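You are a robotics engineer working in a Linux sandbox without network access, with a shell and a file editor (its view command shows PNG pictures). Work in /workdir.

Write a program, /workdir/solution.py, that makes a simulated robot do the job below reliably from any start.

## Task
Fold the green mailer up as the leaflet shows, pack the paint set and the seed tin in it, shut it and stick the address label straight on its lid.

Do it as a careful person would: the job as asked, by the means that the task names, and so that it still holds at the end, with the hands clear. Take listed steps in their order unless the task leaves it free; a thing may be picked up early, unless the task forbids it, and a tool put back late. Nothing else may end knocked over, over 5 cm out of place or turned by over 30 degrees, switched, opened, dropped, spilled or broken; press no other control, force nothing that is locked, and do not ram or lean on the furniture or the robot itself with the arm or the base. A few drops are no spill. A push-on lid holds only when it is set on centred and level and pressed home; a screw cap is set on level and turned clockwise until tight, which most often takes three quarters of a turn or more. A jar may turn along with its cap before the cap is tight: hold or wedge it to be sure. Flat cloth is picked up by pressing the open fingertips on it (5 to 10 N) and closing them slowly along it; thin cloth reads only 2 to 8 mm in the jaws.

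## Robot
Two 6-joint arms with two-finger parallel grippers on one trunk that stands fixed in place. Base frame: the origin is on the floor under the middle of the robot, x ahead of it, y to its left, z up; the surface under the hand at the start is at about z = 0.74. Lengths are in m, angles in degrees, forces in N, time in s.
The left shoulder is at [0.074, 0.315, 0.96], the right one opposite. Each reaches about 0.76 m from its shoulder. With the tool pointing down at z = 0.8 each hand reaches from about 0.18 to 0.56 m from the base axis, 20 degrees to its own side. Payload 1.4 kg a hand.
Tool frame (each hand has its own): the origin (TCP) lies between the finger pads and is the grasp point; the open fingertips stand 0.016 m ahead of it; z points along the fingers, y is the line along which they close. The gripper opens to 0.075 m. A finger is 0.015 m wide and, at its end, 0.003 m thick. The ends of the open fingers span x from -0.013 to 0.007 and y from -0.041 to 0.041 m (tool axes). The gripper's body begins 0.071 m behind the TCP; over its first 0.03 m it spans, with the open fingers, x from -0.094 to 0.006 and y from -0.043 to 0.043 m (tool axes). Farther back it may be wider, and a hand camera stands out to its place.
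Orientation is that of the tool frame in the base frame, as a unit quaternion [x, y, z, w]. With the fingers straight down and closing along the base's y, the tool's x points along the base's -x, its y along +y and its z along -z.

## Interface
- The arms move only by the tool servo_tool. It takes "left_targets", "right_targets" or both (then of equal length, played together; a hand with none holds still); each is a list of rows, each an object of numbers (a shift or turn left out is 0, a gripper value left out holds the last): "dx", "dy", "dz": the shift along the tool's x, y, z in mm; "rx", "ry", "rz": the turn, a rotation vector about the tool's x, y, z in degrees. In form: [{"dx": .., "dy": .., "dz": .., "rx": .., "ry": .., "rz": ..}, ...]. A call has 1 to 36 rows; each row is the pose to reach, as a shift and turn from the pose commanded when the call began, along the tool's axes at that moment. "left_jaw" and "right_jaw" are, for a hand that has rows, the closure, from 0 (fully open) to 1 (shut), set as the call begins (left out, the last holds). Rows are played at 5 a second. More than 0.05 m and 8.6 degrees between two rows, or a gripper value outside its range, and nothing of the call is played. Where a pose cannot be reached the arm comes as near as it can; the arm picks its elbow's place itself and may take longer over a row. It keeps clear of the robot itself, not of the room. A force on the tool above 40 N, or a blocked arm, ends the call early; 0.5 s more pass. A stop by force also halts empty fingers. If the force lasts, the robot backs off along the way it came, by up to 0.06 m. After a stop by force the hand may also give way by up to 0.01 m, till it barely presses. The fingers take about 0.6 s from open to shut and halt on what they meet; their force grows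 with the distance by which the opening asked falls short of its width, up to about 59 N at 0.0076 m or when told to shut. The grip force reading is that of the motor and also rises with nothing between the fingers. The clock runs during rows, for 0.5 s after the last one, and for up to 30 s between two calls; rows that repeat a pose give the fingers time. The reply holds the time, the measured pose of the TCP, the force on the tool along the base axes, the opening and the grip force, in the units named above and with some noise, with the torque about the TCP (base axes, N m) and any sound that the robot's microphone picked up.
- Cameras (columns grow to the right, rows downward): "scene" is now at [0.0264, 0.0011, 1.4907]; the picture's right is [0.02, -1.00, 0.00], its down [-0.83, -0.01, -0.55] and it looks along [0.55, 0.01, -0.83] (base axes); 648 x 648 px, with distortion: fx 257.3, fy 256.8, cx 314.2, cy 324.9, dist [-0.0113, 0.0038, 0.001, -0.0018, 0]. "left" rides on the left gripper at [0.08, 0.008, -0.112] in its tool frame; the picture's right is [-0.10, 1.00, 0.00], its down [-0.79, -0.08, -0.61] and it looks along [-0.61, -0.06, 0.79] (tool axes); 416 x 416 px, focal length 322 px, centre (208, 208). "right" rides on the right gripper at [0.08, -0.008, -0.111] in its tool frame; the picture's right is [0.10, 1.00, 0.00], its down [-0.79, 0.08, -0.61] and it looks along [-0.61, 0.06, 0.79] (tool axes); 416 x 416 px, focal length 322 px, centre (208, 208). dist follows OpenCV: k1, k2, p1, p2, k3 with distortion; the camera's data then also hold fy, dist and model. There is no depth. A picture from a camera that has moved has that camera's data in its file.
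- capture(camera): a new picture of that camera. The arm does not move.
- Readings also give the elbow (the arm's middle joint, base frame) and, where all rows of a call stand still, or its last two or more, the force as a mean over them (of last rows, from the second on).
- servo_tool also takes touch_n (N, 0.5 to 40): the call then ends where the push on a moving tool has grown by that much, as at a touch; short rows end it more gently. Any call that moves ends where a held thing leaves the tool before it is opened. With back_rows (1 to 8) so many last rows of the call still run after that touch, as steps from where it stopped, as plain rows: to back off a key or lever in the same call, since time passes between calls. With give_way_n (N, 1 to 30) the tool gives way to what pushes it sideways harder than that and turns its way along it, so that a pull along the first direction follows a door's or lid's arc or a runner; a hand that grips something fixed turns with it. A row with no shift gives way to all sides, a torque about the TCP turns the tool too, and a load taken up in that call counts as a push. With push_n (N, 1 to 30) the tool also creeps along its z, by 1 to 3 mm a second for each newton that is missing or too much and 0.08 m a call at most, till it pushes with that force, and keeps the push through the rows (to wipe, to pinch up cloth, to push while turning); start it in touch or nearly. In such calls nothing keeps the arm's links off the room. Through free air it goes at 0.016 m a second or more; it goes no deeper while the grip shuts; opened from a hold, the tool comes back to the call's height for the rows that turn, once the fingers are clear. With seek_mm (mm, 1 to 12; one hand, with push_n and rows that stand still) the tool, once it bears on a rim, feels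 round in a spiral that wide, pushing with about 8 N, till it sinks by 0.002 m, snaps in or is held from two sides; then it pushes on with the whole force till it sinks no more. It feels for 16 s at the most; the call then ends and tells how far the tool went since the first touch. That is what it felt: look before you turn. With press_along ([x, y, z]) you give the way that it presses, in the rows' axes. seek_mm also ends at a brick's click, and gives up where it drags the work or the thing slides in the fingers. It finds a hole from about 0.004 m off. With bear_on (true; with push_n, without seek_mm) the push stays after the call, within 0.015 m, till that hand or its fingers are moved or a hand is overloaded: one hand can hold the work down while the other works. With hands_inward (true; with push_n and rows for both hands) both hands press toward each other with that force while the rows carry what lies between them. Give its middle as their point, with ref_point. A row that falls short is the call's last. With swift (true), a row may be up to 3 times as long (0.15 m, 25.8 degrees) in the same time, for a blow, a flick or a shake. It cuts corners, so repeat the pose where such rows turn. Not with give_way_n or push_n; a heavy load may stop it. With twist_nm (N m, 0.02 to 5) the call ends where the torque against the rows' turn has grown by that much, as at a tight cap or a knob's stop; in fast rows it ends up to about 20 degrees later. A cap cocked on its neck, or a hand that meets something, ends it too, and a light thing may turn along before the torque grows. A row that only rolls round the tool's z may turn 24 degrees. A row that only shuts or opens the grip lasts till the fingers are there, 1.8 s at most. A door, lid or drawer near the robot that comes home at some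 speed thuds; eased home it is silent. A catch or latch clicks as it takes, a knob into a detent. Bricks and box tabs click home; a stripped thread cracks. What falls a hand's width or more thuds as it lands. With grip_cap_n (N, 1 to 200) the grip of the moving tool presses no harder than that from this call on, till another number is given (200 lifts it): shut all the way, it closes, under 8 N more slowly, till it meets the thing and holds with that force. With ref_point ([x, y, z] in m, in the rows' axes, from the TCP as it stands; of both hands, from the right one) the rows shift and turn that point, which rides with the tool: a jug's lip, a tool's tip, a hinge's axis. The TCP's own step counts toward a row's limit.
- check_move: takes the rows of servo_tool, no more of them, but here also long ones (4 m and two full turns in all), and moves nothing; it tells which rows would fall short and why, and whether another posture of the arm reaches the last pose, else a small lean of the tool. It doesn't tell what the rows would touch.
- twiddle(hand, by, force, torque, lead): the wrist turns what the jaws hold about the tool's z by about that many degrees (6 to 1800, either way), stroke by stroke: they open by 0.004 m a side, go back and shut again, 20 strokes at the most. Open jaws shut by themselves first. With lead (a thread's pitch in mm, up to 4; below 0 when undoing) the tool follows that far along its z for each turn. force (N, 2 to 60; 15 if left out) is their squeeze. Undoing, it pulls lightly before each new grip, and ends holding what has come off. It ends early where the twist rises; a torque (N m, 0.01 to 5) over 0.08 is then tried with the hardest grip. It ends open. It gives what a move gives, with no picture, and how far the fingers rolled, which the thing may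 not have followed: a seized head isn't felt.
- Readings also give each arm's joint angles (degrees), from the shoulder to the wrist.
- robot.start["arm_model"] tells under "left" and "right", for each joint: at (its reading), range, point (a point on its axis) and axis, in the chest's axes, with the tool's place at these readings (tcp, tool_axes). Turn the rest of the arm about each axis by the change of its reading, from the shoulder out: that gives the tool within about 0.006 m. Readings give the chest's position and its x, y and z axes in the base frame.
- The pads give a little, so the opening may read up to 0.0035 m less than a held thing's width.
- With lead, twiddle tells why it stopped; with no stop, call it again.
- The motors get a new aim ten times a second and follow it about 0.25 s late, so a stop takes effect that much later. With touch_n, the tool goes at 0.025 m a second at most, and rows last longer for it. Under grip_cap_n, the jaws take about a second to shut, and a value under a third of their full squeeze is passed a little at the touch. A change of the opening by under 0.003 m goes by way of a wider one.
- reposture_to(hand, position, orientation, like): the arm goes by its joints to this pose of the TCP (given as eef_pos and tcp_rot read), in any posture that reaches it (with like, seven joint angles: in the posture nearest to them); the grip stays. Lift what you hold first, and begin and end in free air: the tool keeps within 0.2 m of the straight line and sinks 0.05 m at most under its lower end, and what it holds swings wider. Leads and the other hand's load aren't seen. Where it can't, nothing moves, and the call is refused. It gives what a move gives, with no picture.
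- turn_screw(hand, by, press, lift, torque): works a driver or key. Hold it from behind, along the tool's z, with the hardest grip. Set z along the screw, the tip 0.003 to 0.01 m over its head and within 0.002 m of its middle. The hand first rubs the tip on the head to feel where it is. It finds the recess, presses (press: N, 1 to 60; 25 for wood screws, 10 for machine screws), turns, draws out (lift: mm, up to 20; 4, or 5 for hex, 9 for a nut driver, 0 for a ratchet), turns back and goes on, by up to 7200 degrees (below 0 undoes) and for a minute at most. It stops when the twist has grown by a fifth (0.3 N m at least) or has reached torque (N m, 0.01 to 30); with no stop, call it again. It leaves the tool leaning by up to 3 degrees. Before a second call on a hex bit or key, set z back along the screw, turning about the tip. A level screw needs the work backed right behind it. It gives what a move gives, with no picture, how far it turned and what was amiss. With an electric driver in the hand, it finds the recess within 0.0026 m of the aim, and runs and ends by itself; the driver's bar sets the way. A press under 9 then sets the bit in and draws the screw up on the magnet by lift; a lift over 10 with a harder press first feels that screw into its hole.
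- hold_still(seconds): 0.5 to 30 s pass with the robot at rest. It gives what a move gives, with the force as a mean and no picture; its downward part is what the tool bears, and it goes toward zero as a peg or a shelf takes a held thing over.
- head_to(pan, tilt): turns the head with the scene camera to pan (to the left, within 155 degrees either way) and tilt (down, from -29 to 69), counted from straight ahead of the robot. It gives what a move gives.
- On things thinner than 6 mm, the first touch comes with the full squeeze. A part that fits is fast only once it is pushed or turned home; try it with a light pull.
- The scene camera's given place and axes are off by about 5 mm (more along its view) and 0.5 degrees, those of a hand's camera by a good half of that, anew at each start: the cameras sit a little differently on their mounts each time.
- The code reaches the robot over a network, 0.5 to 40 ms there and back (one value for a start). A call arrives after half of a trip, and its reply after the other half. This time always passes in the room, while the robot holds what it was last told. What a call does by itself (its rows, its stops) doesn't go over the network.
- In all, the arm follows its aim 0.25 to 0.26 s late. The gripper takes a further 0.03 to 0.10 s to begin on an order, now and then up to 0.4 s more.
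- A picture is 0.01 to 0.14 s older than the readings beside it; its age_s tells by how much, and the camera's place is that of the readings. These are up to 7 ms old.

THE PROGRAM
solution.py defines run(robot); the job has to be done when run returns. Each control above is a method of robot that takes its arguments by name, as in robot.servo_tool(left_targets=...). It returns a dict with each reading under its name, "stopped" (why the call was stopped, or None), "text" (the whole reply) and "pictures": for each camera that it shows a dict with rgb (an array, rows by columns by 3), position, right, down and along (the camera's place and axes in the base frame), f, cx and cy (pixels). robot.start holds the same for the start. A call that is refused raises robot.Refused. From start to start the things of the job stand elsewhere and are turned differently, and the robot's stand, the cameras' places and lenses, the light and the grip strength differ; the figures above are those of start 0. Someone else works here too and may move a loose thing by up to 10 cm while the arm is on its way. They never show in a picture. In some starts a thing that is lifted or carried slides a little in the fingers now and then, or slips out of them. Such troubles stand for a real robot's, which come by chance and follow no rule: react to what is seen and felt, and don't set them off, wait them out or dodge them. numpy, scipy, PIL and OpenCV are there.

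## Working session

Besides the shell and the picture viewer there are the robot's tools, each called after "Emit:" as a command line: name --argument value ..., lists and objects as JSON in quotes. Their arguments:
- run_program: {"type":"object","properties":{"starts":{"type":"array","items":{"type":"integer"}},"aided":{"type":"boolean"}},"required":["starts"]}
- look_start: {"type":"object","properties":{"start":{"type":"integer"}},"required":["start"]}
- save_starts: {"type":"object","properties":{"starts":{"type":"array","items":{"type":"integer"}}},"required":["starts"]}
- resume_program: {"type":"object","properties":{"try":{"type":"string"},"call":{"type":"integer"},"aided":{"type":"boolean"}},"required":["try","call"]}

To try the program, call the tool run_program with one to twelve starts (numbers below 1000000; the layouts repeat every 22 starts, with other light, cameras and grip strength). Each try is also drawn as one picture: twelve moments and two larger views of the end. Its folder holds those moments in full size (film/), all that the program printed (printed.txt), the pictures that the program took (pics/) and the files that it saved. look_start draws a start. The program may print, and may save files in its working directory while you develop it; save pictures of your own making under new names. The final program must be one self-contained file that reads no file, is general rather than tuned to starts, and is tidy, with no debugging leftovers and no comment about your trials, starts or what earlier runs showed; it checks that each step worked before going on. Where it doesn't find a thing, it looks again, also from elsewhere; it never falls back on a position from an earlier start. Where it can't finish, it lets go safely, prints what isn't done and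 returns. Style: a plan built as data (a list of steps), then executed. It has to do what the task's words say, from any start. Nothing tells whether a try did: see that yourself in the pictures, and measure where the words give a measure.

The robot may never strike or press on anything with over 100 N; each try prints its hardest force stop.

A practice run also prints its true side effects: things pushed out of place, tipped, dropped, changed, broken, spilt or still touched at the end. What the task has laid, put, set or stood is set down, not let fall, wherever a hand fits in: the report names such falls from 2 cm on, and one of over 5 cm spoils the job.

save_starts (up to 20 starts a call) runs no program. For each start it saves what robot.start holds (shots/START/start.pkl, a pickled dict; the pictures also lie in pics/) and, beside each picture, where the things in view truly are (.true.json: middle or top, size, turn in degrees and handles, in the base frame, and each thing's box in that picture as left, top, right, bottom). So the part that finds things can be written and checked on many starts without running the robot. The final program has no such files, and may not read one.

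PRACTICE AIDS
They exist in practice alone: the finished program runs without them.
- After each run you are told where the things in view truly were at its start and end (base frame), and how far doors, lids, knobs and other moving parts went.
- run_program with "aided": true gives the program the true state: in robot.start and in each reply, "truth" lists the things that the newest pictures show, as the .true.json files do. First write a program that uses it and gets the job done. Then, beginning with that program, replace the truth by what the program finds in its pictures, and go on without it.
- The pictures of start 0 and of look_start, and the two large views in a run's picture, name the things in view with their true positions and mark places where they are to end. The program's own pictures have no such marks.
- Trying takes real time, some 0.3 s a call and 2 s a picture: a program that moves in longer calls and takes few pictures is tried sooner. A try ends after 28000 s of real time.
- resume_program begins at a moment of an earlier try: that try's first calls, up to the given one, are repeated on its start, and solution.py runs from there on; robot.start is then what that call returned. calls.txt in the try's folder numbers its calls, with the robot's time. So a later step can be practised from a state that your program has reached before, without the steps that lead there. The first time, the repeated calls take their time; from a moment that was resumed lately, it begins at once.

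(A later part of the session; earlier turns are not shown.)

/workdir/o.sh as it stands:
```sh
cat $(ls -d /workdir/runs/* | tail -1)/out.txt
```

```bash
cd /workdir && cat src/d_cell.py src/f_touch.py
```

```text
# --------------------------------------------------------------------------------------- motion

DOWN = turn('y', 180)                    # fingers down, hand camera towards the robot
PARK = {hand: np.array([-56 * SIDE[hand], 9, 91, 78, 0, -16 * SIDE[hand]], float) for hand in HANDS}
STAND = Block(shift(0, 0, 0.796), (0.325, 1.0, 0.2))
MAST = Block(shift(-0.02, 0, 1.2), (0.16, 0.14, 0.8))
HEAD = np.array([0.03, 0, 1.49])
OPEN = 75                                # mm
TIP = np.array([0, 0, 0.014])
JOINT_STEP = np.array([5, 5, 5, 6.5, 6.5, 7.5])      # degrees a row, in free air
NO_FORCE = np.zeros(3)
Way = namedtuple('Way', 'pose force opening', defaults=[NO_FORCE, 0])


class Cell:
    """The robot, with what is known about its arms and the things on the table."""

    def __init__(self, robot):
        self.robot, self.reply = robot, robot.start
        self.arms = {hand: Arm(hand) for hand in HANDS}
        self.mounts = {hand: inverse(self.read_pose(hand)) @ given_pose(robot.start['pictures'][hand])
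                       for hand in HANDS}
        self.opening = {hand: robot.start[hand + '_grip_width'] / MM for hand in HANDS}
        self.command, self.aim, self.force, self.lag = {}, {}, {}, {}
        self.scene_error = np.eye(4)
        self.blocks = {'stand': STAND, 'mast': MAST}
        self.mailer, self.table_edge = Mailer(), None
        self.clicks = 0
        self.locked = set()              # creases that are held and mostly hidden
        self.unsure = set()              # hands whose last command is not known exactly
        self.taken_from = {}             # where a hand took what it carries
        self.last_seen = {}              # where a carried thing was when it left the hand
        self.found = set()               # things seen from near by and not touched since
        self.packed = {}                 # things seen in the box, in the mailer's frame
        self.forget_commands(HANDS)

    def read_pose(self, hand):
        pose = shift(self.reply[hand + '_eef_pos'])
        pose[:3, :3] = Rotation.from_quat(self.reply[hand + '_tcp_rot']).as_matrix()
        return pose

    def joints(self, hand):
        return self.arms[hand].read_joints(self.read_pose(hand))

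    def pose(self, hand):
        return self.arms[hand].pose(self.joints(hand))

    def aimed(self, hand):
        return self.arms[hand].pose(self.aim[hand])

    def push(self, hand):
        arm = self.arms[hand]
        return arm.push(self.joints(hand), arm.read_joints(self.command[hand]) - self.lag[hand] * arm.FRICTION)

    def grip(self, hand):
        return self.reply[hand + '_grip_width'] / MM

    def idle(self, hand):
        return hand not in self.taken_from and self.room(hand, self.aim[hand], 0, self.mailer) > 0.022

    def forget_commands(self, hands):
        for hand in hands:
            self.command[hand], self.aim[hand] = self.read_pose(hand), self.joints(hand)
            self.force[hand], self.lag[hand] = NO_FORCE, np.zeros(6)
            self.unsure.add(hand)

    def restate_command(self, hand):
        """Rows count from the last command, which a stop leaves uncertain; this gives it anew."""
        pose = self.command[hand]
        with suppress(self.robot.Refused):
            self.reply = self.robot.reposture_to(hand=hand, position=pose[:3, 3].tolist(),
                                                 orientation=Rotation.from_matrix(pose[:3, :3]).as_quat().tolist(),
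                                                 like=list(map(float, self.reply[hand + '_joint angles'])))
            self.unsure.discard(hand)

    def wait(self, seconds):
        self.reply = self.robot.hold_still(seconds=seconds)
        self.clicks += 'click' in self.reply['text']

    def look(self, camera):
        picture = self.robot.capture(camera=camera)['pictures'][camera]
        joints = {hand: self.joints(hand) for hand in HANDS}
        if camera in HANDS:
            joints[camera] = self.arms[camera].read_joints(given_pose(picture) @ inverse(self.mounts[camera]))
            pose = self.eye(camera, joints[camera], self.arms[camera].error)
        else:
            pose = given_pose(picture) @ self.scene_error
        view = View(picture, pose, [self.arms[hand].balls(joints[hand], self.grip(hand)) for hand in HANDS])
        view.joints = joints.get(camera)
        return view

    def eye(self, hand, q, error):
        return self.arms[hand].pose(q, error) @ self.mounts[hand] @ rigid(error[11:14] * MM, error[14:17])

    def room(self, hand, q, opening, mailer, touching=False, skip=()):
        """The arm's least distance from the table, the things on it and the mailer. With `touching`
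        the ends of the fingers may be at the table and the mailer."""
        centres, radii = self.arms[hand].balls(np.nan_to_num(q), opening)
        gaps = np.minimum(centres[..., 2] - TABLE, mailer.distance(centres, skip))
        for block in self.packed.values():
            gaps = np.minimum(gaps, block.distance(apply(inverse(mailer.pose), centres)))
        if touching:
            gaps[..., :8] += np.repeat([0.1, 0.016, 0.011, 0.005], 2)
        for name, block in self.blocks.items():
            if name not in skip:
                gaps = np.minimum(gaps, block.distance(centres))
        return (gaps - radii).min(-1)

    def apart(self, q, opening=None):
        (a, a_radii), (b, b_radii) = [self.arms[hand].balls(q[hand], (opening or self.opening)[hand]) for hand in HANDS]
        squares = (a * a).sum(-1)[..., None] + (b * b).sum(-1)[..., None, :] - 2 * a @ np.swapaxes(b, -1, -2)
        return (np.sqrt(np.abs(squares)) - a_radii[:, None] - b_radii).min((-1, -2))

    def commands(self, tracks, slowness):
        """Rows that the servo takes, as (number in the tracks, {hand: (pose, lag)})."""
        rows, last = [], {hand: (self.command[hand], self.lag[hand]) for hand in tracks}
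        led = {hand: self.aim[hand] + self.arms[hand].lead(self.aim[hand], self.force[hand]) for hand in tracks}
        for number, together in enumerate(zip(*tracks.values())):
            count, now = 0, {}
            for hand, (q, force) in zip(tracks, together):
                arm = self.arms[hand]
                step = q + arm.lead(q, force) - led[hand]
                led[hand], lag = led[hand] + step, np.clip(last[hand][1] + step / 0.15, -1, 1)
                if arm.slack(led[hand]) < -2:
                    raise Trouble(f'the {hand} hand cannot reach')
                now[hand] = arm.read_pose(led[hand] + lag * arm.FRICTION), lag
                change = inverse(last[hand][0]) @ now[hand][0]
                count = max(count, np.linalg.norm(change[:3, 3]) / 0.048,
                            np.linalg.norm(rotation_vector(change)) / 8.2, arm.haste(q, step) / 50)
            for share in np.linspace(0, 1, (int(count) + 1) * slowness + 1)[1:]:
                rows.append((number, {hand: (between(last[hand][0], pose, [share])[0], lag)
                                      for hand, (pose, lag) in now.items()}))
            last = now
        return rows

    def play(self, tracks, jaws=None, slowness=1, **options):
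        """Plays, for each hand given, a track of (joint angles, force); `jaws` are openings in mm.
        After a jolt that stops the robot and then is gone, the rest is played more slowly."""
        rows = self.commands(tracks, slowness)
        still = {hand: [(self.aim[hand], self.force[hand])] for hand in HANDS if hand not in tracks}
        closures = {hand + '_jaw': float(np.clip(1 - opening / OPEN, 0, 1)) for hand, opening in (jaws or {}).items()}
        while rows:
            steps = {hand: inverse(self.command[hand]) @ [row[hand][0] for _, row in rows[:36]] for hand in tracks}
            count = min(np.cumprod(np.linalg.norm(rotation_vector(s), axis=1) < 120).sum() for s in steps.values())
            targets = {hand + '_targets': [dict(zip(('dx', 'dy', 'dz', 'rx', 'ry', 'rz'), map(float, row)))
                                           for row in np.c_[s[:, :3, 3] / MM, rotation_vector(s)][:count]]
                       for hand, s in steps.items()}
            verdict = self.robot.check_move(**targets)['text']
            if 'fall short' in verdict:
                raise Trouble(verdict)
            self.reply = self.robot.servo_tool(**targets, **closures, **options)
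            self.opening.update(jaws or {})
            self.clicks += 'click' in self.reply['text']
            stopped = self.reply['stopped']
            if stopped:
                self.forget_commands(HANDS)
                jolt = re.search(r'row (\d+) \((\w+) hand\): the (force|held thing)', stopped)
                if not jolt or slowness > 2 or np.linalg.norm(self.reply[jolt[2] + '_force']) > 25:
                    raise Trouble(stopped)
                if jolt[3] == 'held thing' and self.arms[jolt[2]].load:
                    raise Trouble(stopped)
                first = rows[np.clip(int(jolt[1]) - 2, 0, count - 1)][0]
                self.play(still, slowness=3)
                return self.play({hand: track[first:] for hand, track in tracks.items()}, jaws, slowness + 1, **options)
            if 'out of reach' in self.reply['text']:
                self.forget_commands(tracks)
                raise Trouble('a move fell short')
            for hand, (pose, lag) in rows[count - 1][1].items():
                self.command[hand], self.lag[hand] = pose, lag
                self.aim[hand], self.force[hand] = tracks[hand][rows[count - 1][0]]
            rows = rows[count:]

    def move(self, ways, speed=0.05, jaws=None, **options):
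        """Moves the fingertips of the hands given in straight lines through equally many ways."""
        tracks = {hand: [] for hand in ways}
        last = [Way(self.aimed(hand), self.force[hand]) for hand in ways]
        for together in zip(*ways.values()):
            together = [way if isinstance(way, Way) else Way(way) for way in together]
            count = 1 + int(max(max(np.linalg.norm(apply(b.pose, TIP) - apply(a.pose, TIP)) / (0.2 * speed),
                                    np.linalg.norm(rotation_vector(inverse(a.pose) @ b.pose)) / 5,
                                    np.linalg.norm(b.force - a.force) / 2) for a, b in zip(last, together)))
            share = np.arange(1, count + 1) / count
            for hand, a, b in zip(ways, last, together):
                tracks[hand] += zip(self.arms[hand].joints(between(a.pose, b.pose, share, TIP)),
                                    a.force + np.outer(share, b.force - a.force))
            last = together
        self.play(tracks, jaws, **options)

    def follow(self, hand, ways, most, **options):
        """Goes through the ways, each time with the push (at most so many newtons) that the last one took.
        Ends early where it takes much more; gives the number of ways gone."""
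        extra = 0
        for gone, way in enumerate(ways, 1):
            planned, along = np.linalg.norm(way.force), unit(way.force)
            self.move({hand: [Way(way.pose, along * np.clip(planned + extra, 0, most))]}, jaws={hand: way.opening}, **options)
            extra = self.push(hand) @ along - planned
            if np.linalg.norm(self.push(hand)) > most + 6:
                break
        return gone

    def set_jaws(self, hand, opening, rows=3, **options):
        self.play({hand: [(self.aim[hand], self.force[hand])] * rows}, {hand: opening}, **options)

    def release(self, hand, opening):
        self.set_jaws(hand, opening)
        self.arms[hand].load = []
        del self.taken_from[hand]

    def travel(self, hand, pose, opening=None):
        """Takes the hand through free air to the pose, round whatever is in the way."""
        arm, start = self.arms[hand], self.aim[hand]
        opening = self.opening[hand] if opening is None else opening
        widest = {**self.opening, hand: max(opening, self.opening[hand])}
        goal = arm.joints(pose)
        if arm.slack(goal) < -2:
            raise Trouble(f'the {hand} hand cannot reach')
        if self.idle(OTHER[hand]) and self.apart({**self.aim, hand: goal}, widest) < 0.04:
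            self.park(OTHER[hand])

        def room(q):
            return np.minimum(self.room(hand, q, widest[hand], self.mailer), self.apart({**self.aim, hand: q}, widest))

        def line(stops, step):
            return np.vstack([np.linspace(a, b, 2 + int(np.abs(b - a).max() / step))[1:] for a, b in zip(stops, stops[1:])])

        def shortfall(stops):
            q = np.vstack([start, line(stops, 1.5)])
            gaps, tips = room(q), apply(arm.read_pose(q), TIP)
            wanted = np.minimum.reduce([np.full(len(q), 0.025)] + [
                gaps[end] - 0.003 + 0.2 * np.linalg.norm(tips - tips[end], axis=1) for end in (0, -1)])
            return (wanted - gaps).max()

        random = np.random.default_rng(0)
        ends = (self.aimed(hand), pose)
        routes = [[start, goal]]
        for size in np.linspace(0.03, 0.25, 300):
            vias = [arm.joints(shift(size * (random.normal(0, 0.4, 3) + (0, 0, 0.7))) @ end
                               @ shift(0, 0, -size * random.random())) for end in ends]
            if random.random() < 0.3:
                vias.insert(1, PARK[hand] / 2 + (start + goal) / 4 + random.normal(0, 15, 6))
            routes.append([start] + [via for via in vias if arm.slack(via) > 0 and random.random() < 0.8] + [goal])
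        routes.sort(key=lambda stops: len(line(stops, 1.5)))
        best = (np.inf, None)
        for stops in routes:
            best = min(best, (shortfall(stops), stops), key=lambda pair: pair[0])
            if best[0] <= 0:
                break
        if best[0] > 0.012:
            raise Trouble(f'the {hand} hand has no free way')
        path = np.vstack([start, line(best[1], 1)])
        rows = np.cumsum([0] + [max(np.abs(step / JOINT_STEP).max(), arm.haste(q, step) / 45)
                                for q, step in zip(path, np.diff(path, axis=0))])
        when = np.r_[0.4, np.arange(1.2, rows[-1], 1), rows[-1], rows[-1]]
        self.play({hand: [(q, NO_FORCE) for q in np.transpose([np.interp(when, rows, q) for q in path.T])]},
                  {hand: opening})
        if hand in self.unsure and room(goal) > 0.015:
            self.restate_command(hand)

    def park(self, *hands):
        for hand in sorted(hands or HANDS, key=lambda hand: -self.aimed(hand)[2, 3]):
            if np.abs(self.aim[hand] - PARK[hand]).max() > 5:
                self.travel(hand, self.arms[hand].pose(PARK[hand]))


# ----------------------------------------------------------------------------- planning of touches

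def make_attitudes():
    """Orientations of the tool, from fingers straight down to nearly level."""
    rows = [(heading, lean, roll - heading) for lean in range(0, 90, 10)
            for heading in np.linspace(0, 360, max(1, 4 * round(8 * cos_sin(lean)[1])), endpoint=False)
            for roll in range(0, 360, 15)]
    heading, lean, roll = np.array(rows).T
    return turn('z', heading) @ turn('y', lean) @ turn('z', roll) @ DOWN


def make_hull():
    """Points along the edges of the shut fingers, from TIP."""
    z = np.arange(16, -42, -2)
    back, front, thick = (np.interp(-z, (-16, 0, 22, 48), sizes)
                          for sizes in ((-6, -19, -42, -88), (5, 5.5, 6, 6), (2.4, 4.8, 12, 24)))
    return np.vstack([np.c_[x, side * thick, z] for x in (back, front) for side in (1, -1)]) * MM - TIP


ATTITUDES, HULL = make_attitudes(), make_hull()

# The fingertips at a spot (x, y of the flat mailer, gap) behind a panel's outer face, pushing with
# so many newtons; without a panel, at a place (x, y, z) in the mailer's frame. With `wedge`, a
# direction (x, y) in that frame, the tips must lead the fingers along it to get under an edge. With
# `point`, a direction (x, y, z), the fingers should point that way.
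Touch = namedtuple('Touch', 'mailer panel spot push wedge point', defaults=[0, None, None])


def reach_for(touch, attitudes):
    """The tool's poses for a touch, its force, and how awkwardly the fingers meet the card."""
    hull = apply(attitudes, HULL)
    if touch.panel:
        frame = touch.mailer.frames()[touch.panel]
        spot = apply(inverse(PANELS[touch.panel].hinge), np.array([*touch.spot[:2], CARD / 2]) * MM)
        local = hull @ frame[:3, :3] + spot
        depth = (local[..., 2] - 3 * np.maximum(outside(touch.panel, local), 0)).max(-1).clip(0)
        tips = apply(frame, spot) - np.outer(depth + (CARD / 2 + touch.spot[2]) * MM, frame[:3, 2])
        sunk = (TABLE - tips[:, 2] - hull[..., 2].min(-1)).clip(0)
        tips[:, 2] += sunk
        force, awkward = frame[:3, 2] * touch.push, (depth / 0.03) ** 2 + (sunk / 0.02) ** 2
    else:
        tips = touch.mailer.at(*touch.spot)[:3, 3] - np.outer(hull[..., 2].min(-1), (0, 0, 1))
        force, awkward = np.array([0, 0, -touch.push]), np.zeros(len(attitudes))
    if touch.wedge:
        ahead = np.where(hull[..., 2] > 18 * MM, hull @ (touch.mailer.pose[:3, :2] @ touch.wedge), -1).max(-1)
        awkward += lack(-ahead, 7 * MM, 18 * MM)
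    if touch.point:
        awkward += 8 * (1 - attitudes[:, :3, 2] @ touch.mailer.pose[:3, :3] @ unit(touch.point))
    return shift(tips) @ attitudes @ shift(-TIP), force, awkward


def lack(value, least, plenty):
    return np.maximum((plenty - value) / (plenty - least), 0) ** 2


def strain(cell, hand, poses, force, mailers, other_ways=(), opening=0, skip=()):
    """How ill each pose suits the arm: 0 with reach and room to spare, about 1 at the limit."""
    arm, other = cell.arms[hand], cell.arms[OTHER[hand]]
    q = arm.joints(poses)
    costs = lack(arm.slack(q), 2, 20)
    live = np.flatnonzero(costs < 1.3)
    q = q[live]
    led = q + arm.lead(q, force)
    sag = np.linalg.norm((arm.read_pose(led) - arm.read_pose(q))[:, :3, 3], axis=1)
    cost = np.maximum(costs[live], lack(arm.slack(led), 1, 10)) + lack(sag, 0.11, 0.03)
    cost += np.max([lack(cell.room(hand, q, opening, mailer, True, skip), 0.003, 0.018) for mailer in mailers], 0)
    near = np.full(len(q), np.inf)
    for way in other_ways:
        there, jaws = other.joints(way.pose), {hand: opening, OTHER[hand]: way.opening}
        near = np.minimum.reduce([near, cell.apart({hand: q, OTHER[hand]: there}, jaws),
                                  cell.apart({hand: led, OTHER[hand]: there + other.lead(there, way.force)}, jaws)])
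    costs[:] = 99
    costs[live] = cost + lack(near, 0.01, 0.05)
    return costs


def plan_stroke(cell, hand, touches, other_ways=()):
    """Ways through the touches on which the hand has most room and turns least, and the worst strain."""
    attitudes = turn('z', touches[0].mailer['yaw']) @ ATTITUDES
    flat = attitudes[:, :3, :3].reshape(-1, 9).astype(np.float32)
    stages, total, last = [], None, None
    for touch in touches:
        poses, force, awkward = reach_for(touch, attitudes)
        costs = strain(cell, hand, poses, force, [touch.mailer], other_ways) + awkward
        kept, came_from = np.argsort(costs)[:700], None
        if stages:
            sums = total + 0.7 * (3 - flat[kept] @ flat[last].T)
            came_from, total = sums.argmin(1), sums.min(1) + costs[kept]
        else:
            total = costs[kept]
        stages.append((poses[kept], force, costs[kept], came_from))
        last = kept
    ways, worst, choice = [], 0, total.argmin()
    for poses, force, costs, came_from in stages[::-1]:
        ways.insert(0, Way(poses[choice], force))
        worst = max(worst, costs[choice])
        choice = None if came_from is None else came_from[choice]
    return ways, worst


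def plan_hold(cell, hand, spots, force, mailers, other_ways=(), away_from=None):
    """The best way to press the mailer down at one of the spots, and its strain."""
    attitudes = turn('z', cell.mailer['yaw']) @ ATTITUDES[ATTITUDES[:, 2, 2] < -0.6]
    poses = np.vstack([reach_for(Touch(cell.mailer, None, (*spot, CARD)[:3]), attitudes)[0] for spot in spots])
    costs = strain(cell, hand, poses, force, mailers, other_ways)
    crowding = 0
    if away_from is not None:
        bodies = apply(poses, Arm.BODY[:, :3] * MM)[:, :, None, :2]
        crowding = lack(np.linalg.norm(bodies - away_from[:, :2], axis=-1).min((1, 2)), 0, 0.15)
    best = (costs + crowding).argmin()
    return Way(poses[best], force), costs[best]


def arc(start, changes, panel, spot, push=0, to_spot=None, step=12):
    """Touches that follow the mailer from a state to that with the changes."""
    count = max(2, int(max(abs(value - start[key]) for key, value in changes.items()) / step) + 2)
    spots = np.linspace(spot, spot if to_spot is None else to_spot, count)
    return [Touch(start.changed({key: start[key] + share * (value - start[key]) for key, value in changes.items()}),
                  panel, spot, newtons)
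            for share, spot, newtons in zip(np.linspace(0, 1, count), spots, np.linspace(*np.resize(push, 2), count))]


def plan_pair(cell, hand, touches, spots, held=slice(None)):
    """A stroke of the hand and a hold of the other one that keep clear of each other, and their strain."""
    mailers, force = [touch.mailer for touch in touches[held]], np.array([0, 0, -14])
    tips = np.array([reach_for(touch, DOWN[None])[0][0, :3, 3] for touch in touches])
    hold, _ = plan_hold(cell, OTHER[hand], spots[:1], force, mailers, away_from=tips)
    ways, worst = plan_stroke(cell, hand, touches, [hold])
    hold, cost = plan_hold(cell, OTHER[hand], spots, force, mailers, ways[::2] + ways[-1:])
    return ways, hold, max(worst, cost)


def plan_prise(cell, hand, panel, edge, spots):
    """A function that gives the ways on which a finger's pad bears on a flat panel's cut edge, the
    other hand's hold against that, and the worst strain."""
    along, radius, _ = apply(inverse(PANELS[panel].hinge), np.array([*edge, 0]) * MM)
    hinge = cell.mailer.pose @ PANELS[panel].hinge @ shift(along, 0, -CARD / 2 * MM)
    hold_force = hinge[:3, :3] @ (0, 3, -14)
    hold, _ = plan_hold(cell, OTHER[hand], spots[:1], hold_force, [cell.mailer],
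                        away_from=apply(hinge, [(0, 0, 0), (0, radius, 0)]))

    def way(side, tilt, angle, push=0, lift=0, beyond=0, height=0):
        attitude = turn('x', -8) @ turn('z', 90 - 90 * side) @ DOWN @ turn('y', -tilt)
        point = apply(turn('x', angle), (0, radius + beyond * MM, height * MM))
        return Way(hinge @ shift(point) @ attitude @ shift(-5 * MM, -side * 21 * MM, -16 * MM),
                   (hinge @ turn('x', angle))[:3, :3] @ (0, -push, lift), 42)

    def samples(grip):
        return [way(*grip, 0, 0, -3, 12), way(*grip, 0, 10, -3), way(*grip, 25, 10, 2), way(*grip, 55, 4, 2)]

    worst, grip = min((max(strain(cell, hand, w.pose[None], w.force, [cell.mailer], [hold], w.opening)[0]
                           for w in samples((side, tilt))) + ((tilt - 10) / 60) ** 2, (side, tilt))
                      for side in (1, -1) for tilt in range(0, 41, 5))
    hold, cost = plan_hold(cell, OTHER[hand], spots, hold_force, [cell.mailer], samples(grip))
    return partial(way, *grip), hold, max(worst, cost)


def plan_look(cell, hand, target, distance, heading, elevation=45):
    """A pose from which the hand's camera sees the target past the fingers, from about the
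    direction given, and which leaves the scene camera's sight of it free."""
    arm, cameras = cell.arms[hand], ATTITUDES @ cell.mounts[hand]
    sight = cameras[:, :3, :3] @ unit((0, -0.28, 1))
    poses = shift(target - distance * sight - cameras[:, :3, 3]) @ ATTITUDES
    wanted = -apply(turn('z', heading) @ turn('y', -elevation), (1, 0, 0))
    other = Way(cell.aimed(OTHER[hand]), opening=OPEN)
    costs = strain(cell, hand, poses, NO_FORCE, [cell.mailer], [other], OPEN) + 4 * (1 - sight @ wanted)
    best = np.argsort(costs)[:150]
    centres, radii = arm.balls(arm.joints(poses[best]), OPEN)
    ray = unit(HEAD - target)
    aside = (np.linalg.norm(np.cross(centres - target, ray), axis=-1) - radii).min(-1)
    return poses[best[np.nanargmin(costs[best] + lack(aside, 0.05, 0.17))]]


def watch(cell):
    """Pictures of the mailer from the head and from both sides."""
    target = cell.mailer.at(0, 20, 40)[:3, 3]
    for hand in sorted(HANDS, key=lambda hand: -cell.aimed(hand)[2, 3]):
        with suppress(Trouble):
            cell.travel(hand, plan_look(cell, hand, target, 0.42, -SIDE[hand] * 110))
    return [cell.look(camera) for camera in ('scene', *HANDS)]


def observe(cell, views=None, hidden=()):
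    """Brings the mailer's state up to date."""
    creases = [name for name in STEP_TO if 'top' not in name and name not in cell.locked and name not in hidden]
    cell.mailer = fit_mailer(views or watch(cell), cell.mailer, creases)


def best_ways(cell, hand, options, mailers, other_ways=(), skip=()):
    """Of several lists of ways (the preferred ones first), that with the least strain, and that strain."""
    costs = np.max([strain(cell, hand, np.array([way.pose for way in ways]), ways[0].force, [mailer], other_ways,
                           ways[0].opening, skip) for ways, mailer in zip(zip(*options), mailers)], 0)
    best = (costs + np.linspace(0, 0.3, len(options))).argmin()
    return options[best], costs[best]


def plan_ridge(cell, hand, mailers, other_ways=()):
    """The best way to press on top of the hand's side of the box with the backs of the fingers."""
    s, level = SIDE[hand], -apply(ATTITUDES, unit((-1, 0, 1)))[:, 2]
    across, _, rise = apply(ATTITUDES, unit((-1, 0, -1))).T
    options = [[Way(cell.mailer.at(s * 87, 0, 67) @ ATTITUDES[i] @ shift(19 * MM, 0, 0), np.array([0, 0, -12]))] * len(mailers)
               for i in np.argsort(-level - s * across) if level[i] > 0.82 and s * across[i] > 0.6 and rise[i] > 0.12]
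    ways, cost = best_ways(cell, hand, options, mailers, other_ways, side_panels(hand))
    return ways[0], cost
```

```bash
cd /workdir && sh o.sh | cut -c1-230 | head -90
```

```text
== 1157s #644 prise_side left 
  strain 0.1 
1171 #650  .press r[41,-2,4] e[1,-2,-2] F[0.0,0.0,-14.8] w0 
1178 #654  .prise l[-207,-1,5] e[-2,-5,0] F[2.1,0.6,-4.0] w43 
1179 #656  .prise l[-193,1,8] e[12,-3,2] F[10.2,0.2,-1.6] w43 r[39,-3,5] e[-1,-3,0] F[-3.3,0.2,-15.4] w0 
1181 #658  .prise l[-177,0,47] e[9,-4,-2] F[9.1,-0.2,-3.9] w43 
1184 #660  .wait l[-177,0,47] e[9,-4,-2] F[9.0,-0.2,-3.9] w43 r[39,-3,5] e[-1,-3,-1] F[-3.2,0.1,-15.2] w0 x=403 y=-2 yaw=-89 F=79 B=73 Lfe=88 Lbe=82 Lt=14 Li=39 Rfe=88 Rbe=86
1187 #662  .prise l[-222,3,24] e[-1,-1,-1] F[0.2,-0.1,0.5] w42 r[42,-2,4] e[2,-2,-1] F[-0.0,-0.1,-14.8] w0 
1189 #664  .prise l[-214,1,5] e[-9,-3,-1] F[3.4,0.3,-4.2] w42 
1191 #666  .prise l[-192,0,9] e[13,-4,3] F[3.5,0.9,-2.4] w42 r[39,-3,5] e[-1,-3,-1] F[-3.2,0.1,-15.2] w0 
1192 #668  .prise l[-167,0,57] e[7,-4,-1] F[4.0,0.5,-2.3] w42 
1195 #670  .wait l[-167,0,57] e[7,-4,0] F[3.9,0.5,-2.4] w42 r[39,-3,5] e[-1,-3,-1] F[-3.3,0.0,-15.2] w0 Lo=3 Li=51 Lw=24
1198 #672  .prise l[-220,4,30] e[-1,-1,-1] F[-0.1,-0.1,0.4] w42 r[42,-2,4] e[2,-2,-1] F[-0.1,-0.0,-14.9] w0 
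1200 #674  .unpress r[40,0,31] e[0,1,0] F[-0.0,-0.1,0.0] w0 
  seen x=403 yaw=-90 F=79 B=73 tuck=5 Lfe=87 Lbe=81 Li=17 Lw=23 Rfe=87 Rbe=85 Ri=-5 | Ri-6
== 1217s #683 raise_side left 
raise_side strain 0.25 hold [lean20@-60 cam@-76] [30.  0.] push [lean60@-167 cam@-84] [lean60@-167 cam@-76] [lean30@-135 cam@-58]
  strain 0.2 
1237 #690  .press r[32,-4,5] e[2,-4,-2] F[-0.2,0.2,-15.3] w0 Lo=0
1243 #695  .follow l[-236,-1,7] e[1,-1,-1] F[-0.4,0.1,0.2] w0 Lt=0 Li=16
1244 #698  .follow l[-210,0,10] e[0,0,1] F[0.1,-0.4,-0.2] w0 Li=18
1245 #701  .follow l[-185,-1,35] e[1,-1,1] F[1.0,0.1,1.0] w0 Lo=13 Lt=6 Li=29
1246 #704  .follow l[-167,0,59] e[1,0,2] F[1.0,-0.4,0.5] w0 Lo=32
1247 #707  .follow l[-146,0,73] e[0,0,1] F[1.8,0.5,-0.3] w0 Lo=49
1248 #710  .follow l[-118,0,85] e[3,0,4] F[1.5,0.5,-0.8] w0 Lo=69
1250 #713  .follow l[-94,-2,84] e[2,-1,3] F[1.8,1.0,-1.1] w0 Lfe=89 Lbe=89 Lo=88 Li=26
1251 #716  .follow l[-83,-3,82] e[1,-2,0] F[3.8,0.6,-3.6] w0 Lfe=109 Lbe=102 Lo=94 Lt=10 Li=35
1252 #719  .follow l[-77,-4,80] e[-1,-3,-2] F[4.4,0.4,-6.6] w0 Lfe=126 Lbe=110 Lo=96 Lt=17 Li=49
1253 #722  .follow l[-71,-4,71] e[-5,-4,-8] F[1.3,-0.6,-6.2] w0 F=76 Lfe=122 Lbe=112 Lt=54 Li=86
1254 #725  .follow l[-70,-4,68] e[-11,-4,-1] F[3.4,2.1,-10.8] w0 Lbe=115 Lt=57 Li=92
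1255 #728  .follow l[-72,-4,66] e[-12,-4,2] F[3.1,3.5,-15.6] w0 F=74 Li=94
1264 #732  .wait l[-71,-4,66] e[-12,-4,3] F[2.9,3.4,-15.4] w0 r[33,-4,5] e[3,-3,-2] F[-0.2,0.2,-15.3] w0 Lbe=116
1266 #735  .stroke l[-150,-1,81] e[0,0,0] F[0.2,0.1,-0.7] w0 Lfe=88 Lbe=83 Lo=56 Lt=31 Li=51
1269 #738  .unpress r[31,0,32] e[1,0,0] F[0.1,-0.0,-0.1] w0 
  seen F=74 Lo=55 Lt=40 Li=49 | Ri-5 Lt+9
== 1279s #745 roll_side left 
  strain 0.5 
1285 #750  .roll_side r[79,-1,67] e[1,-2,-1] F[-0.5,0.4,-6.4] w67 Rfe=91 Rbe=90
1292 #755  .follow l[-142,-1,66] e[1,1,2] F[0.0,-0.2,0.1] w44 Lo=57
1293 #758  .follow l[-114,-2,69] e[1,0,0] F[0.1,-0.4,-0.2] w44 Lbe=85 Lo=78
1294 #761  .follow l[-85,-1,67] e[2,1,3] F[0.4,-0.2,-1.2] w45 Lfe=91 Lbe=91 Lo=89 Lt=44 Li=71
1295 #764  .roll_side r[78,0,62] e[0,0,3] F[-0.5,0.1,-8.6] w43 Lbe=89 Rfe=92
1296 #767  .follow l[-89,-3,52] e[-4,-1,-3] F[-0.2,0.9,-4.0] w41 Lt=81 Li=115
1297 #770  .follow l[-93,-3,48] e[-8,-1,-3] F[-0.6,1.7,-5.6] w37 Lfe=89 Lt=98 Li=135
1299 #773  .follow l[-96,-2,44] e[-10,0,-3] F[-2.4,0.6,-4.0] w33 y=2 Li=150 Rfe=87 Rbe=85
1300 #776  .follow l[-92,-1,43] e[-5,1,-1] F[-1.4,1.0,-2.1] w25 y=6 Rfe=82 Rbe=79
1301 #779  .follow l[-91,-1,42] e[-5,1,1] F[1.2,0.9,-2.0] w21 Li=158
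1302 #782  .follow l[-86,3,29] e[-3,5,6] F[1.5,1.6,-3.8] w28 F=87 B=88 Li=155
1315 #788  .wait l[-89,5,29] e[-6,6,7] F[2.0,1.6,-3.9] w8 r[79,1,58] e[1,1,-1] F[-0.1,-0.3,-7.4] w29 x=405 y=1 Lt=72 Li=180 Rfe=89 Rbe=86
1319 #793  .unpress l[-86,-1,93] e[-2,1,1] F[0.3,0.0,-0.4] w29 Lt=70 Li=178
1320 #796  .unpress r[78,0,85] e[0,0,1] F[0.2,-0.3,-0.1] w30 
  seen F=87 B=87 Lbe=89 Lo=91 Lt=80 Li=187 | Li+9 Lt+10
```

```bash
cd /workdir && cat src/h_pack.py src/i_shut.py src/j_label.py
```

```text
# -------------------------------------------------------------------------------------- packing

BERTH = {PAINTS: -42, TIN: 36}           # along the mailer's x


def in_box(cell, point):
    return np.all(np.abs(apply(inverse(cell.mailer.pose), point)[:2]) < (0.085, 0.055))


def look_for(cell, hand, target, find):
    """Looks at the target with the hand's camera, from one side after another, till `find` gives something."""
    for distance, heading, elevation in ((0.27, 180, 70), (0.36, 180, 60), (0.36, 110, 55), (0.36, -110, 55)):
        with suppress(Trouble):
            cell.travel(hand, plan_look(cell, hand, target, distance, heading, elevation), OPEN)
            if found := find(cell.look(hand)):
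                return found
    return None


def find_gift(cell, name, near, view):
    """The thing, lying near a point on the floor of the box, the board or the table; or None."""
    def top(point):
        on_board = cell.blocks[BOARD].distance(np.r_[point[:2], TABLE + MM]) <= 0
        return np.r_[point[:2], TABLE + SIZES[name][2] + (CARD * MM if in_box(cell, point) else SIZES[BOARD][2] * on_board)]

    thing = find_thing(view, name, top(near), 0.15)
    return thing and find_thing(view, name, top(thing.top), 0.03)


def locate(cell, hand, name):
    """Looks for the thing where it should be, then on the board, in the box and on the way between them."""
    yield 0
    board, box = cell.blocks[BOARD].top, cell.mailer.pose[:3, 3]
    for near in (cell.last_seen.pop(name, cell.blocks.get(name, cell.blocks[BOARD]).top), (board + box) / 2, box, board):
        if thing := look_for(cell, hand, near, partial(find_gift, cell, name, near)):
            cell.blocks[name] = thing
            cell.found.add(name)
            if in_box(cell, thing.top):
                cell.packed[name] = Block(inverse(cell.mailer.pose) @ cell.blocks.pop(name).pose, thing.size)
            return
    look_round(cell, bool)
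    raise Trouble(f'the {name} is not in sight')


def confirm(cell, hand, name):
    """A last look, from the hand that is about to take the thing, in case someone has moved it."""
    cell.found.discard(name)
    view, known = cell.look(hand), cell.blocks[name]
    thing = find_thing(view, name, known.top, 0.02)
    if not thing or np.linalg.norm(thing.top - known.top) > 7 * MM:
        raise Trouble(f'the {name} has been moved')


def grasp(middle, tilt, lean=0):
    """The tool's pose with its pads on both sides of a thing, leaning back along the thing's x."""
    return middle @ shift(0, 0, 2.5 * MM) @ turn('x', lean) @ DOWN @ turn('y', -tilt) @ shift(MM, 0, -9 * MM)


def plan_picking(cell, hand, name, pose, tilts=(35, 45, 55)):
    """The way to take hold of the thing at this pose, and its strain."""
    picks = [[Way(above(grasp(pose @ turn('z', yaw), tilt, lean), abs(lean) / 3), opening=OPEN)] for lean in (0, 5, -5, 10, -10)
             for yaw in ((0, 180) if name == PAINTS else range(0, 360, 15)) for tilt in tilts]
    (pick,), cost = best_ways(cell, hand, picks, [cell.mailer], skip=(name, BOARD))
    return pick, cost


def plan_packing(cell, hand, name):
    """The ways to take hold of the thing and to set it down in the box, and the worst strain."""
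    mailer, (_, width, height), plans = cell.mailer, SIZES[name] / MM, []
    for tilt in range(25, 56, 5):
        drops = [[Way(above(grasp(mailer.at(BERTH[name], y, CARD + height / 2) @ turn('z', 90 + yaw), tilt), z), opening=width + 10)
                  for z in (85, 40, 0)] for yaw in (0, -10, 10) for y in ((3, 5) if name == PAINTS else (4, 12, 20))]
        pick, pick_cost = plan_picking(cell, hand, name, cell.blocks[name].pose, [tilt])
        drop, drop_cost = best_ways(cell, hand, drops, [mailer] * 3, skip=(name,))
        plans.append((pick, drop, max(pick_cost, drop_cost)))
    return min(plans, key=lambda plan: plan[2] + 2 * abs(plan[0].pose[2, 1]))


def within_reach(cell, hand, name):
    return name in cell.packed or name in cell.found and plan_picking(cell, hand, name, cell.blocks[name].pose)[1] < 1.5


def draw_nearer(cell, hand, name):
    """With both fingertips on its top, draws the thing to where the hand can take it, and turns it."""
    block, (length, _, height) = cell.blocks[name], SIZES[name]
    inward = unit((cell.arms[hand].foot[:3, 3] - block.top) * (1, 1, 0))
    goals = [shift(apply(turn('z', veer), inward) * far * MM) @ block.pose @ turn('z', yaw)
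             for far in (50, 80, 110) for veer in (0, 25, -25) for yaw in (0, 20, -20, 40, -40)]
    plans = []
    for goal in goals:
        options = [[Way(pose @ shift(0, 0, height / 2) @ turn('z', yaw) @ DOWN @ turn('y', -tilt) @ shift(-3 * MM, 0, -16 * MM),
                        -3 * UP, 0.6 * length / MM) for pose in (block.pose, goal)]
                   for tilt in range(20, 71, 10) for yaw in ((90, -90) if name == PAINTS else range(0, 360, 30))]
        ways, cost = best_ways(cell, hand, options, [cell.mailer] * 2, skip=(name, BOARD))
        ends = apply(goal, np.outer((-0.35, 0, 0.35), (length, 0, 0)))
        room = min(cell.mailer.distance(ends).min(), *[other.distance(ends).min() for key, other in cell.blocks.items() if key not in (name, BOARD)])
        off_board = cell.blocks[BOARD].distance(np.r_[goal[:2, 3], TABLE + 4 * MM]) > -3 * MM
        plans.append((max(cost, plan_picking(cell, hand, name, goal)[1]) + lack(room, 0.02, 0.03) + off_board, ways, goal))
    worst, (first, last), goal = min(plans, key=lambda plan: plan[0])
    yield worst
    cell.travel(hand, above(first.pose, 60), first.opening)
    confirm(cell, hand, name)
    cell.move({hand: [first.pose, first, Way(last.pose, last.force + 1.5 * inward)]}, speed=0.04)
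    cell.move({hand: [cell.pose(hand), above(cell.pose(hand), 30)]})
    cell.blocks[name] = Block(goal, block.size)
    perform(locate(cell, hand, name))


def pack(cell, hand, name):
    block, other = cell.blocks[name], OTHER[hand]
    pick, (over, _, drop), worst = plan_packing(cell, hand, name)
    yield worst
    cell.travel(other, plan_look(cell, other, apply(over.pose, TIP), 0.33, -SIDE[other] * 100, 50), OPEN)
    cell.travel(hand, above(pick.pose, 60), OPEN)
    confirm(cell, hand, name)
    cell.move({hand: [pick] * 2})
    cell.set_jaws(hand, 0, 8, grip_cap_n=25)
    length, width, _ = block.size / MM
    if abs(cell.grip(hand) - width + 1) > 6:
        cell.set_jaws(hand, OPEN)
        raise Trouble(f'the fingers have missed the {name}')
    held = inverse(pick.pose) @ cell.blocks.pop(name).pose
    cell.taken_from[hand] = pick
    cell.arms[hand].load = [(*apply(held, (x * MM, 0, 0)) / MM, width / 2 + 3) for x in np.linspace(-0.6, 0.6, 5) * (length - width)]
    try:
        cell.move({hand: [above(pick.pose, 30)]})
        cell.travel(hand, over.pose)
        if cell.grip(hand) < width - 12:
            raise Trouble(f'the {name} has slipped out of the fingers')
        expected = Block(cell.pose(hand) @ held, block.size).top
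        seen = find_thing(cell.look(other), name, expected, 0.03)
        along = unit(drop.pose[:3, 2] * (1, 1, 0))
        down = shift(along * ((expected - seen.top) @ along if seen else 0)) @ drop.pose
        for height in (85, 50, 8):
            cell.move({hand: [above(down, height)] * 2})
            if cell.pose(hand)[2, 3] > cell.aimed(hand)[2, 3] + 9 * MM:
                raise Trouble(f'the {name} does not go down into the box')
        cell.move({hand: [Way(down, -1.5 * UP)] * 2}, speed=0.02)
    finally:
        cell.last_seen[name] = Block(cell.pose(hand) @ held, block.size).top
    cell.release(hand, drop.opening)
    cell.move({hand: [down, above(down, 20) @ shift(0, 0, -5 * MM), above(drop.pose, 85)]})
    perform(locate(cell, hand, name))


# ------------------------------------------------------------------------------------- shutting

def fold_wing(cell, hand):
    """At first the fingers bear on the wing's edge, which bends the lid least."""
    s, mailer, wing = SIDE[hand], cell.mailer, hand + ' lid wing'
    x, y, hooked = s * 121, 176, (-s, 1, -0.6)
    entry = [Touch(mailer, wing, spot, point=hooked) for spot in ((s * 150, y, 22), (x, y, 10), (x, y, 0))]
    fold = [Touch(mailer.changed({wing: angle, 'lid': mailer['lid'] + 12 * cos_sin(angle)[0]}), wing, (x, y, 0), 2,
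                  point=hooked if angle < 60 else None) for angle in np.linspace(mailer[wing] + 14, 146, 11)]
    ease = arc(fold[-1].mailer, {wing: 75, 'lid': mailer['lid']}, wing, (x, y, 0), 0, (x, y, 10))
    yield from stroke(cell, hand, entry + fold, ease, [(-5, 0), (-5, -10), (-5, 10)], 4.5, 20, slice(-len(ease), None))


def fold_flap(cell, hand):
    """Pinches the tuck flap and turns it about its crease, while the lid stays upright."""
    s, mailer = SIDE[hand], cell.mailer
    stages = [(mailer, 45), (mailer, 0)] + [(mailer.changed({FLAP: angle, 'lid': 0}), back) for angle, back in zip(
        (*np.linspace(mailer[FLAP] + 15, 176 - mailer[BACK], 7), 72, 58, 58), (0,) * 9 + (45,))]
    states = [state for state, _ in stages]
    frames = [state.frames()[FLAP] for state in states]
    options = [[Way(frame @ shift(s * x * MM, 42 * MM, 0) @ turn('z', -s * slant) @ turn('x', 90) @ turn('z', roll)
                    @ shift(0, 0, -back * MM)) for frame, (_, back) in zip(frames, stages)]
               for slant in range(40, 71, 10) for x in (60, 50) for roll in (0, 180)]
    hold, cost = plan_ridge(cell, OTHER[hand], states[::8])
    ways, worst = best_ways(cell, hand, options, states, [hold], [FLAP])
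    yield max(worst, cost)
    press(cell, OTHER[hand], hold)
    cell.travel(hand, ways[0].pose, 30)
    cell.move({hand: [ways[1]] * 2})
    cell.set_jaws(hand, 0, 6, grip_cap_n=60)
    cell.move({hand: ways[2:-3]})
    cell.wait(20)
    cell.move({hand: ways[-3:-1]})
    cell.set_jaws(hand, 20)
    cell.move({hand: ways[-1:]})
    unpress(cell, OTHER[hand])


def lower_lid(cell, hand):
    """With the fingertips astride the flap's crease, presses the lid down so that its wings go in."""
    s, mailer = SIDE[hand], cell.mailer
    states = [mailer.changed({'lid': angle}) for angle in np.linspace(mailer['lid'], 80, 9)]
    crests = [apply(state.frames()[FLAP], (s * 15 * MM, 0, 0)) for state in states]
    options = [[Way(shift(crest) @ turn('z', mailer['yaw']) @ turn('y', s * lean) @ turn('z', roll) @ DOWN @ shift(0, 0, -15 * MM),
                    np.array([0, 0, -np.interp(state['lid'], (10, 30, 80), (5, 3.5, 1.8))]), 20)
                for state, crest in zip(states, crests)] for lean in (10, 20, 0, 30, 40) for roll in (0, 180)]
    ways, worst = best_ways(cell, hand, options, states)
    yield worst
    cell.travel(hand, above(ways[0].pose, 25), 20)
    cell.follow(hand, ways, 6, speed=0.035)
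    cell.wait(20)
    cell.move({hand: [Way(way.pose) for way in ways[:3:-1]] + [above(ways[4].pose, 25)]})


def tuck_flap(cell, hand):
    """Pushes the flap in behind the front wall, while the other hand backs the lid's crease. The
    fingertip's friction first holds the lid up and then draws it down."""
    s, mailer, other = SIDE[hand], cell.mailer, OTHER[hand]
    # lid, flap, push, drag towards the flap's edge, gap
    stages = [(mailer['lid'], mailer[FLAP], 0, 0, 15), (mailer['lid'], mailer[FLAP] + 4, 0.8, -0.4, 0),
              (49, max(68, mailer[FLAP] + 8), 1.8, -1.1, 0), (48, 80, 2.8, -1.5, 0), (48, 92, 3.3, -1.1, 0),
              (49, 101, 3.3, -0.6, 0), (52, 107, 3.3, -0.2, 0), (57, 107, 3.3, 0.1, 0), (62, 106, 3.3, 0.4, 0),
              (66, 104, 3.2, 0.7, 0), (70, 101, 2.8, 1.2, 0), (70, 96, 0, 0.3, 0), (68, 96, 0, 0, 25)]
    touches = [Touch(mailer.changed({'lid': lid, FLAP: flap}), FLAP, (s * 4, 270, gap), push) for lid, flap, push, _, gap in stages]
    stops, cost = plan_stroke(cell, other, [Touch(mailer, BACK, (s * 10, 104, gap), 2, point=(s * 0.7, 0.15, -1)) for gap in (15, 0)])
    ways, worst = plan_stroke(cell, hand, touches, stops)
    yield max(worst, cost)
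    cell.travel(other, stops[0].pose, 0)
    cell.travel(hand, ways[0].pose, 0)
    back = mailer.pose[:3, 1]
    for way, touch, (*_, drag, _) in zip(ways, touches, stages):
        force = way.force + touch.mailer.frames()[FLAP][:3, 1] * drag
        given = np.clip((cell.pose(other) - cell.aimed(other))[:3, 3] @ back, 0, 0.01)
        cell.move({hand: [Way(shift(given * back) @ way.pose, force)], other: [Way(stops[1].pose, -0.9 * back * (force @ back))]})
    unpress(cell, other, 60)


def press_lid(cell, hand):
    mailer, spot = cell.mailer, (SIDE[hand] * 10, 215, 0)
    down = arc(mailer, {'lid': 182 - mailer[BACK], FLAP: 88}, 'lid', spot, (2, 4), step=6)
    ways, worst = plan_stroke(cell, hand, [Touch(mailer, 'lid', (*spot[:2], 15))] + down)
    yield worst
    cell.travel(hand, ways[0].pose, 0)
    cell.follow(hand, ways[1:], 8, speed=0.03)
    cell.wait(30)
    unpress(cell, hand, 50)


# ------------------------------------------------------------------------------------ labelling

LABEL_PLACE = np.array([20, 2, 64])      # of its middle, on the shut box
DROOP = 5                                # degrees by which it hangs from the fingers


def pinch(label, pitch, slant, roll):
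    """The tool's pose with the label's near end between the fingertips, which slope down by `pitch`."""
    return (label @ shift(0, -32 * MM, 0) @ turn('x', -pitch) @ turn('z', slant)
            @ turn('x', -90) @ turn('z', roll) @ shift(0, 0, -8 * MM))


def laid(mailer, slope, back=0, height=0):
    """For `pinch`: the label with its far edge at its place on the lid and its near end up by `slope`."""
    return (mailer.at(*LABEL_PLACE + (0, 36 - back, height)) @ turn('x', -slope) @ shift(0, -70 * MM, 0)
            @ turn('x', slope) @ shift(0, 32 * MM, 0))


def plan_labelling(cell, hand):
    """The ways to the label's jutting end, the (pitch, slant, roll) with which it is laid, and the worst strain."""
    label, mailer, plans = cell.blocks[LABEL].pose, cell.mailer, []
    for grip in [(slant, roll) for slant in range(-50, 51, 10) for roll in (0, 180)]:
        picks = [[Way(pinch(label @ shift(0, y * MM, z * MM), pitch, *grip), opening=36) for y, z in ((-35, 18), (0, 7), (6, 70))]
                 for pitch in (25, 20, 30, 15, 35)]
        pick, pick_cost = best_ways(cell, hand, picks, [mailer] * 3, skip=(LABEL, FEEDER))
        for pitch in (30, 35, 40):
            lay = [Way(pinch(laid(mailer, *stage), pitch, *grip), opening=10) for stage in ((pitch + 5, 0, 30), (10,), (10, 35))]
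            cost = max(pick_cost, best_ways(cell, hand, [lay], [mailer] * 3)[1])
            plans.append((pick, (pitch, *grip), cost + (grip[0] / 80) ** 2 + (pitch - 30) / 50))
    return min(plans, key=lambda plan: plan[2])


def locate_label(cell, hand):
    yield 0
    near = cell.blocks[LABEL].top
    things = look_for(cell, hand, near, lambda view: find_label(view, near, 0.12))
    if not things:
        look_round(cell, bool)
        raise Trouble('the label is not on its feeder')
    cell.blocks.update(things)
    cell.found.add(LABEL)


def slip_of_label(cell, hand, held):
    """How the label has moved in the fingers (tool frame), as the other hand sees it; None if it does not."""
    plane = cell.pose(hand) @ held

    def find(view):
        view.pose = inverse(plane) @ view.pose
        return find_thing(view, LABEL, (0, 0, 0), 0.03)

    if seen := look_for(cell, OTHER[hand], plane[:3, 3], find):
        return held @ shift(seen.top) @ turn('z', wrap(yaw_of(seen.pose), 180)) @ inverse(held)
    return None


def stick_label(cell, hand):
    """Peels the label off and lays it down from its far edge on. The other hand holds it there
    while the fingers leave its glue."""
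    (near, astride, peeled), (pitch, *grip), worst = plan_labelling(cell, hand)
    mailer, other = cell.mailer, OTHER[hand]
    over, *down, away = [pinch(laid(mailer, *stage), pitch, *grip)
                         for stage in ((pitch + 5, 0, 30), (pitch + 5,), (25,), (16,), (10,), (10, 35))]
    hold, cost = plan_hold(cell, other, [LABEL_PLACE + (0, 24, 0)], -3 * UP, [mailer], [Way(down[-1], opening=10)])
    yield max(worst, cost)
    cell.travel(hand, near.pose, near.opening)
    confirm(cell, hand, LABEL)
    on_feeder = cell.blocks.pop(LABEL)
    try:
        cell.move({hand: [astride] * 2}, speed=0.03)
        cell.set_jaws(hand, 0, 8, grip_cap_n=60)
        cell.taken_from[hand] = astride
        cell.move({hand: [peeled]}, speed=0.02)
        held = inverse(pinch(np.eye(4), -DROOP, *grip))
        cell.arms[hand].load = [(*point / MM, 14) for point in apply(held, rectangle(0.04, 0.04) + (0, 0.012, 0))]
        cell.travel(hand, over)
        slip = slip_of_label(cell, hand, held)
        if slip is None:
            raise Trouble('the label is not in the fingers')
    except Trouble:
        cell.blocks[LABEL] = on_feeder
        raise
    over, *down, away = np.array([over, *down, away]) @ inverse(slip)
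    cell.taken_from[hand] = Way(down[-1], opening=10)
    cell.arms[hand].load = []
    cell.move({hand: [over, *down]}, speed=0.02)
    press(cell, other, hold)
    cell.release(hand, 10)
    cell.move({hand: [away, above(away, 20) @ shift(0, 0, -0.02)]}, speed=0.02)
    unpress(cell, other)


def label_on_lid(cell, hand):
    """The label's pose in the mailer's frame."""
    place = cell.mailer.at(*LABEL_PLACE)[:3, 3]
    label = look_for(cell, hand, place, lambda view: find_thing(view, LABEL, place, 0.08))
    if not label:
        raise Trouble('the label is not on the lid')
    return inverse(cell.mailer.pose) @ label.pose


def plan_dabs(cell, label):
    """The hand that best dabs the label (given in the mailer's frame) down all over, its ways and its strain."""
    spots = apply(label, [(x * MM, y * MM, 0) for x, onward in ((0, 1), (16, -1), (-16, 1)) for y in np.linspace(31, -31, 6) * onward])
    attitudes = ATTITUDES[np.argsort(ATTITUDES[:, 2, 2])[:1200]]
    options = [[Way(pose, -5 * UP) for pose in poses]
               for poses in zip(*[reach_for(Touch(cell.mailer, None, spot / MM), attitudes)[0] for spot in spots])]
    return min(((hand, *best_ways(cell, hand, options, [cell.mailer] * len(spots))) for hand in HANDS), key=lambda plan: plan[2])


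def press_label(cell):
    hand, _, worst = plan_dabs(cell, shift(LABEL_PLACE * MM))
    yield worst
    hand, dabs, _ = plan_dabs(cell, label_on_lid(cell, hand))
    cell.travel(hand, above(dabs[0].pose, 20), 0)
    cell.move({hand: [way for dab in dabs for way in (*[above(dab.pose, 8)] * 2, dab, dab, above(dab.pose, 8))]})
    unpress(cell, hand)
    if abs(wrap(yaw_of(label_on_lid(cell, hand)), 180)) > 8:
        raise Trouble('the label is askew')
```

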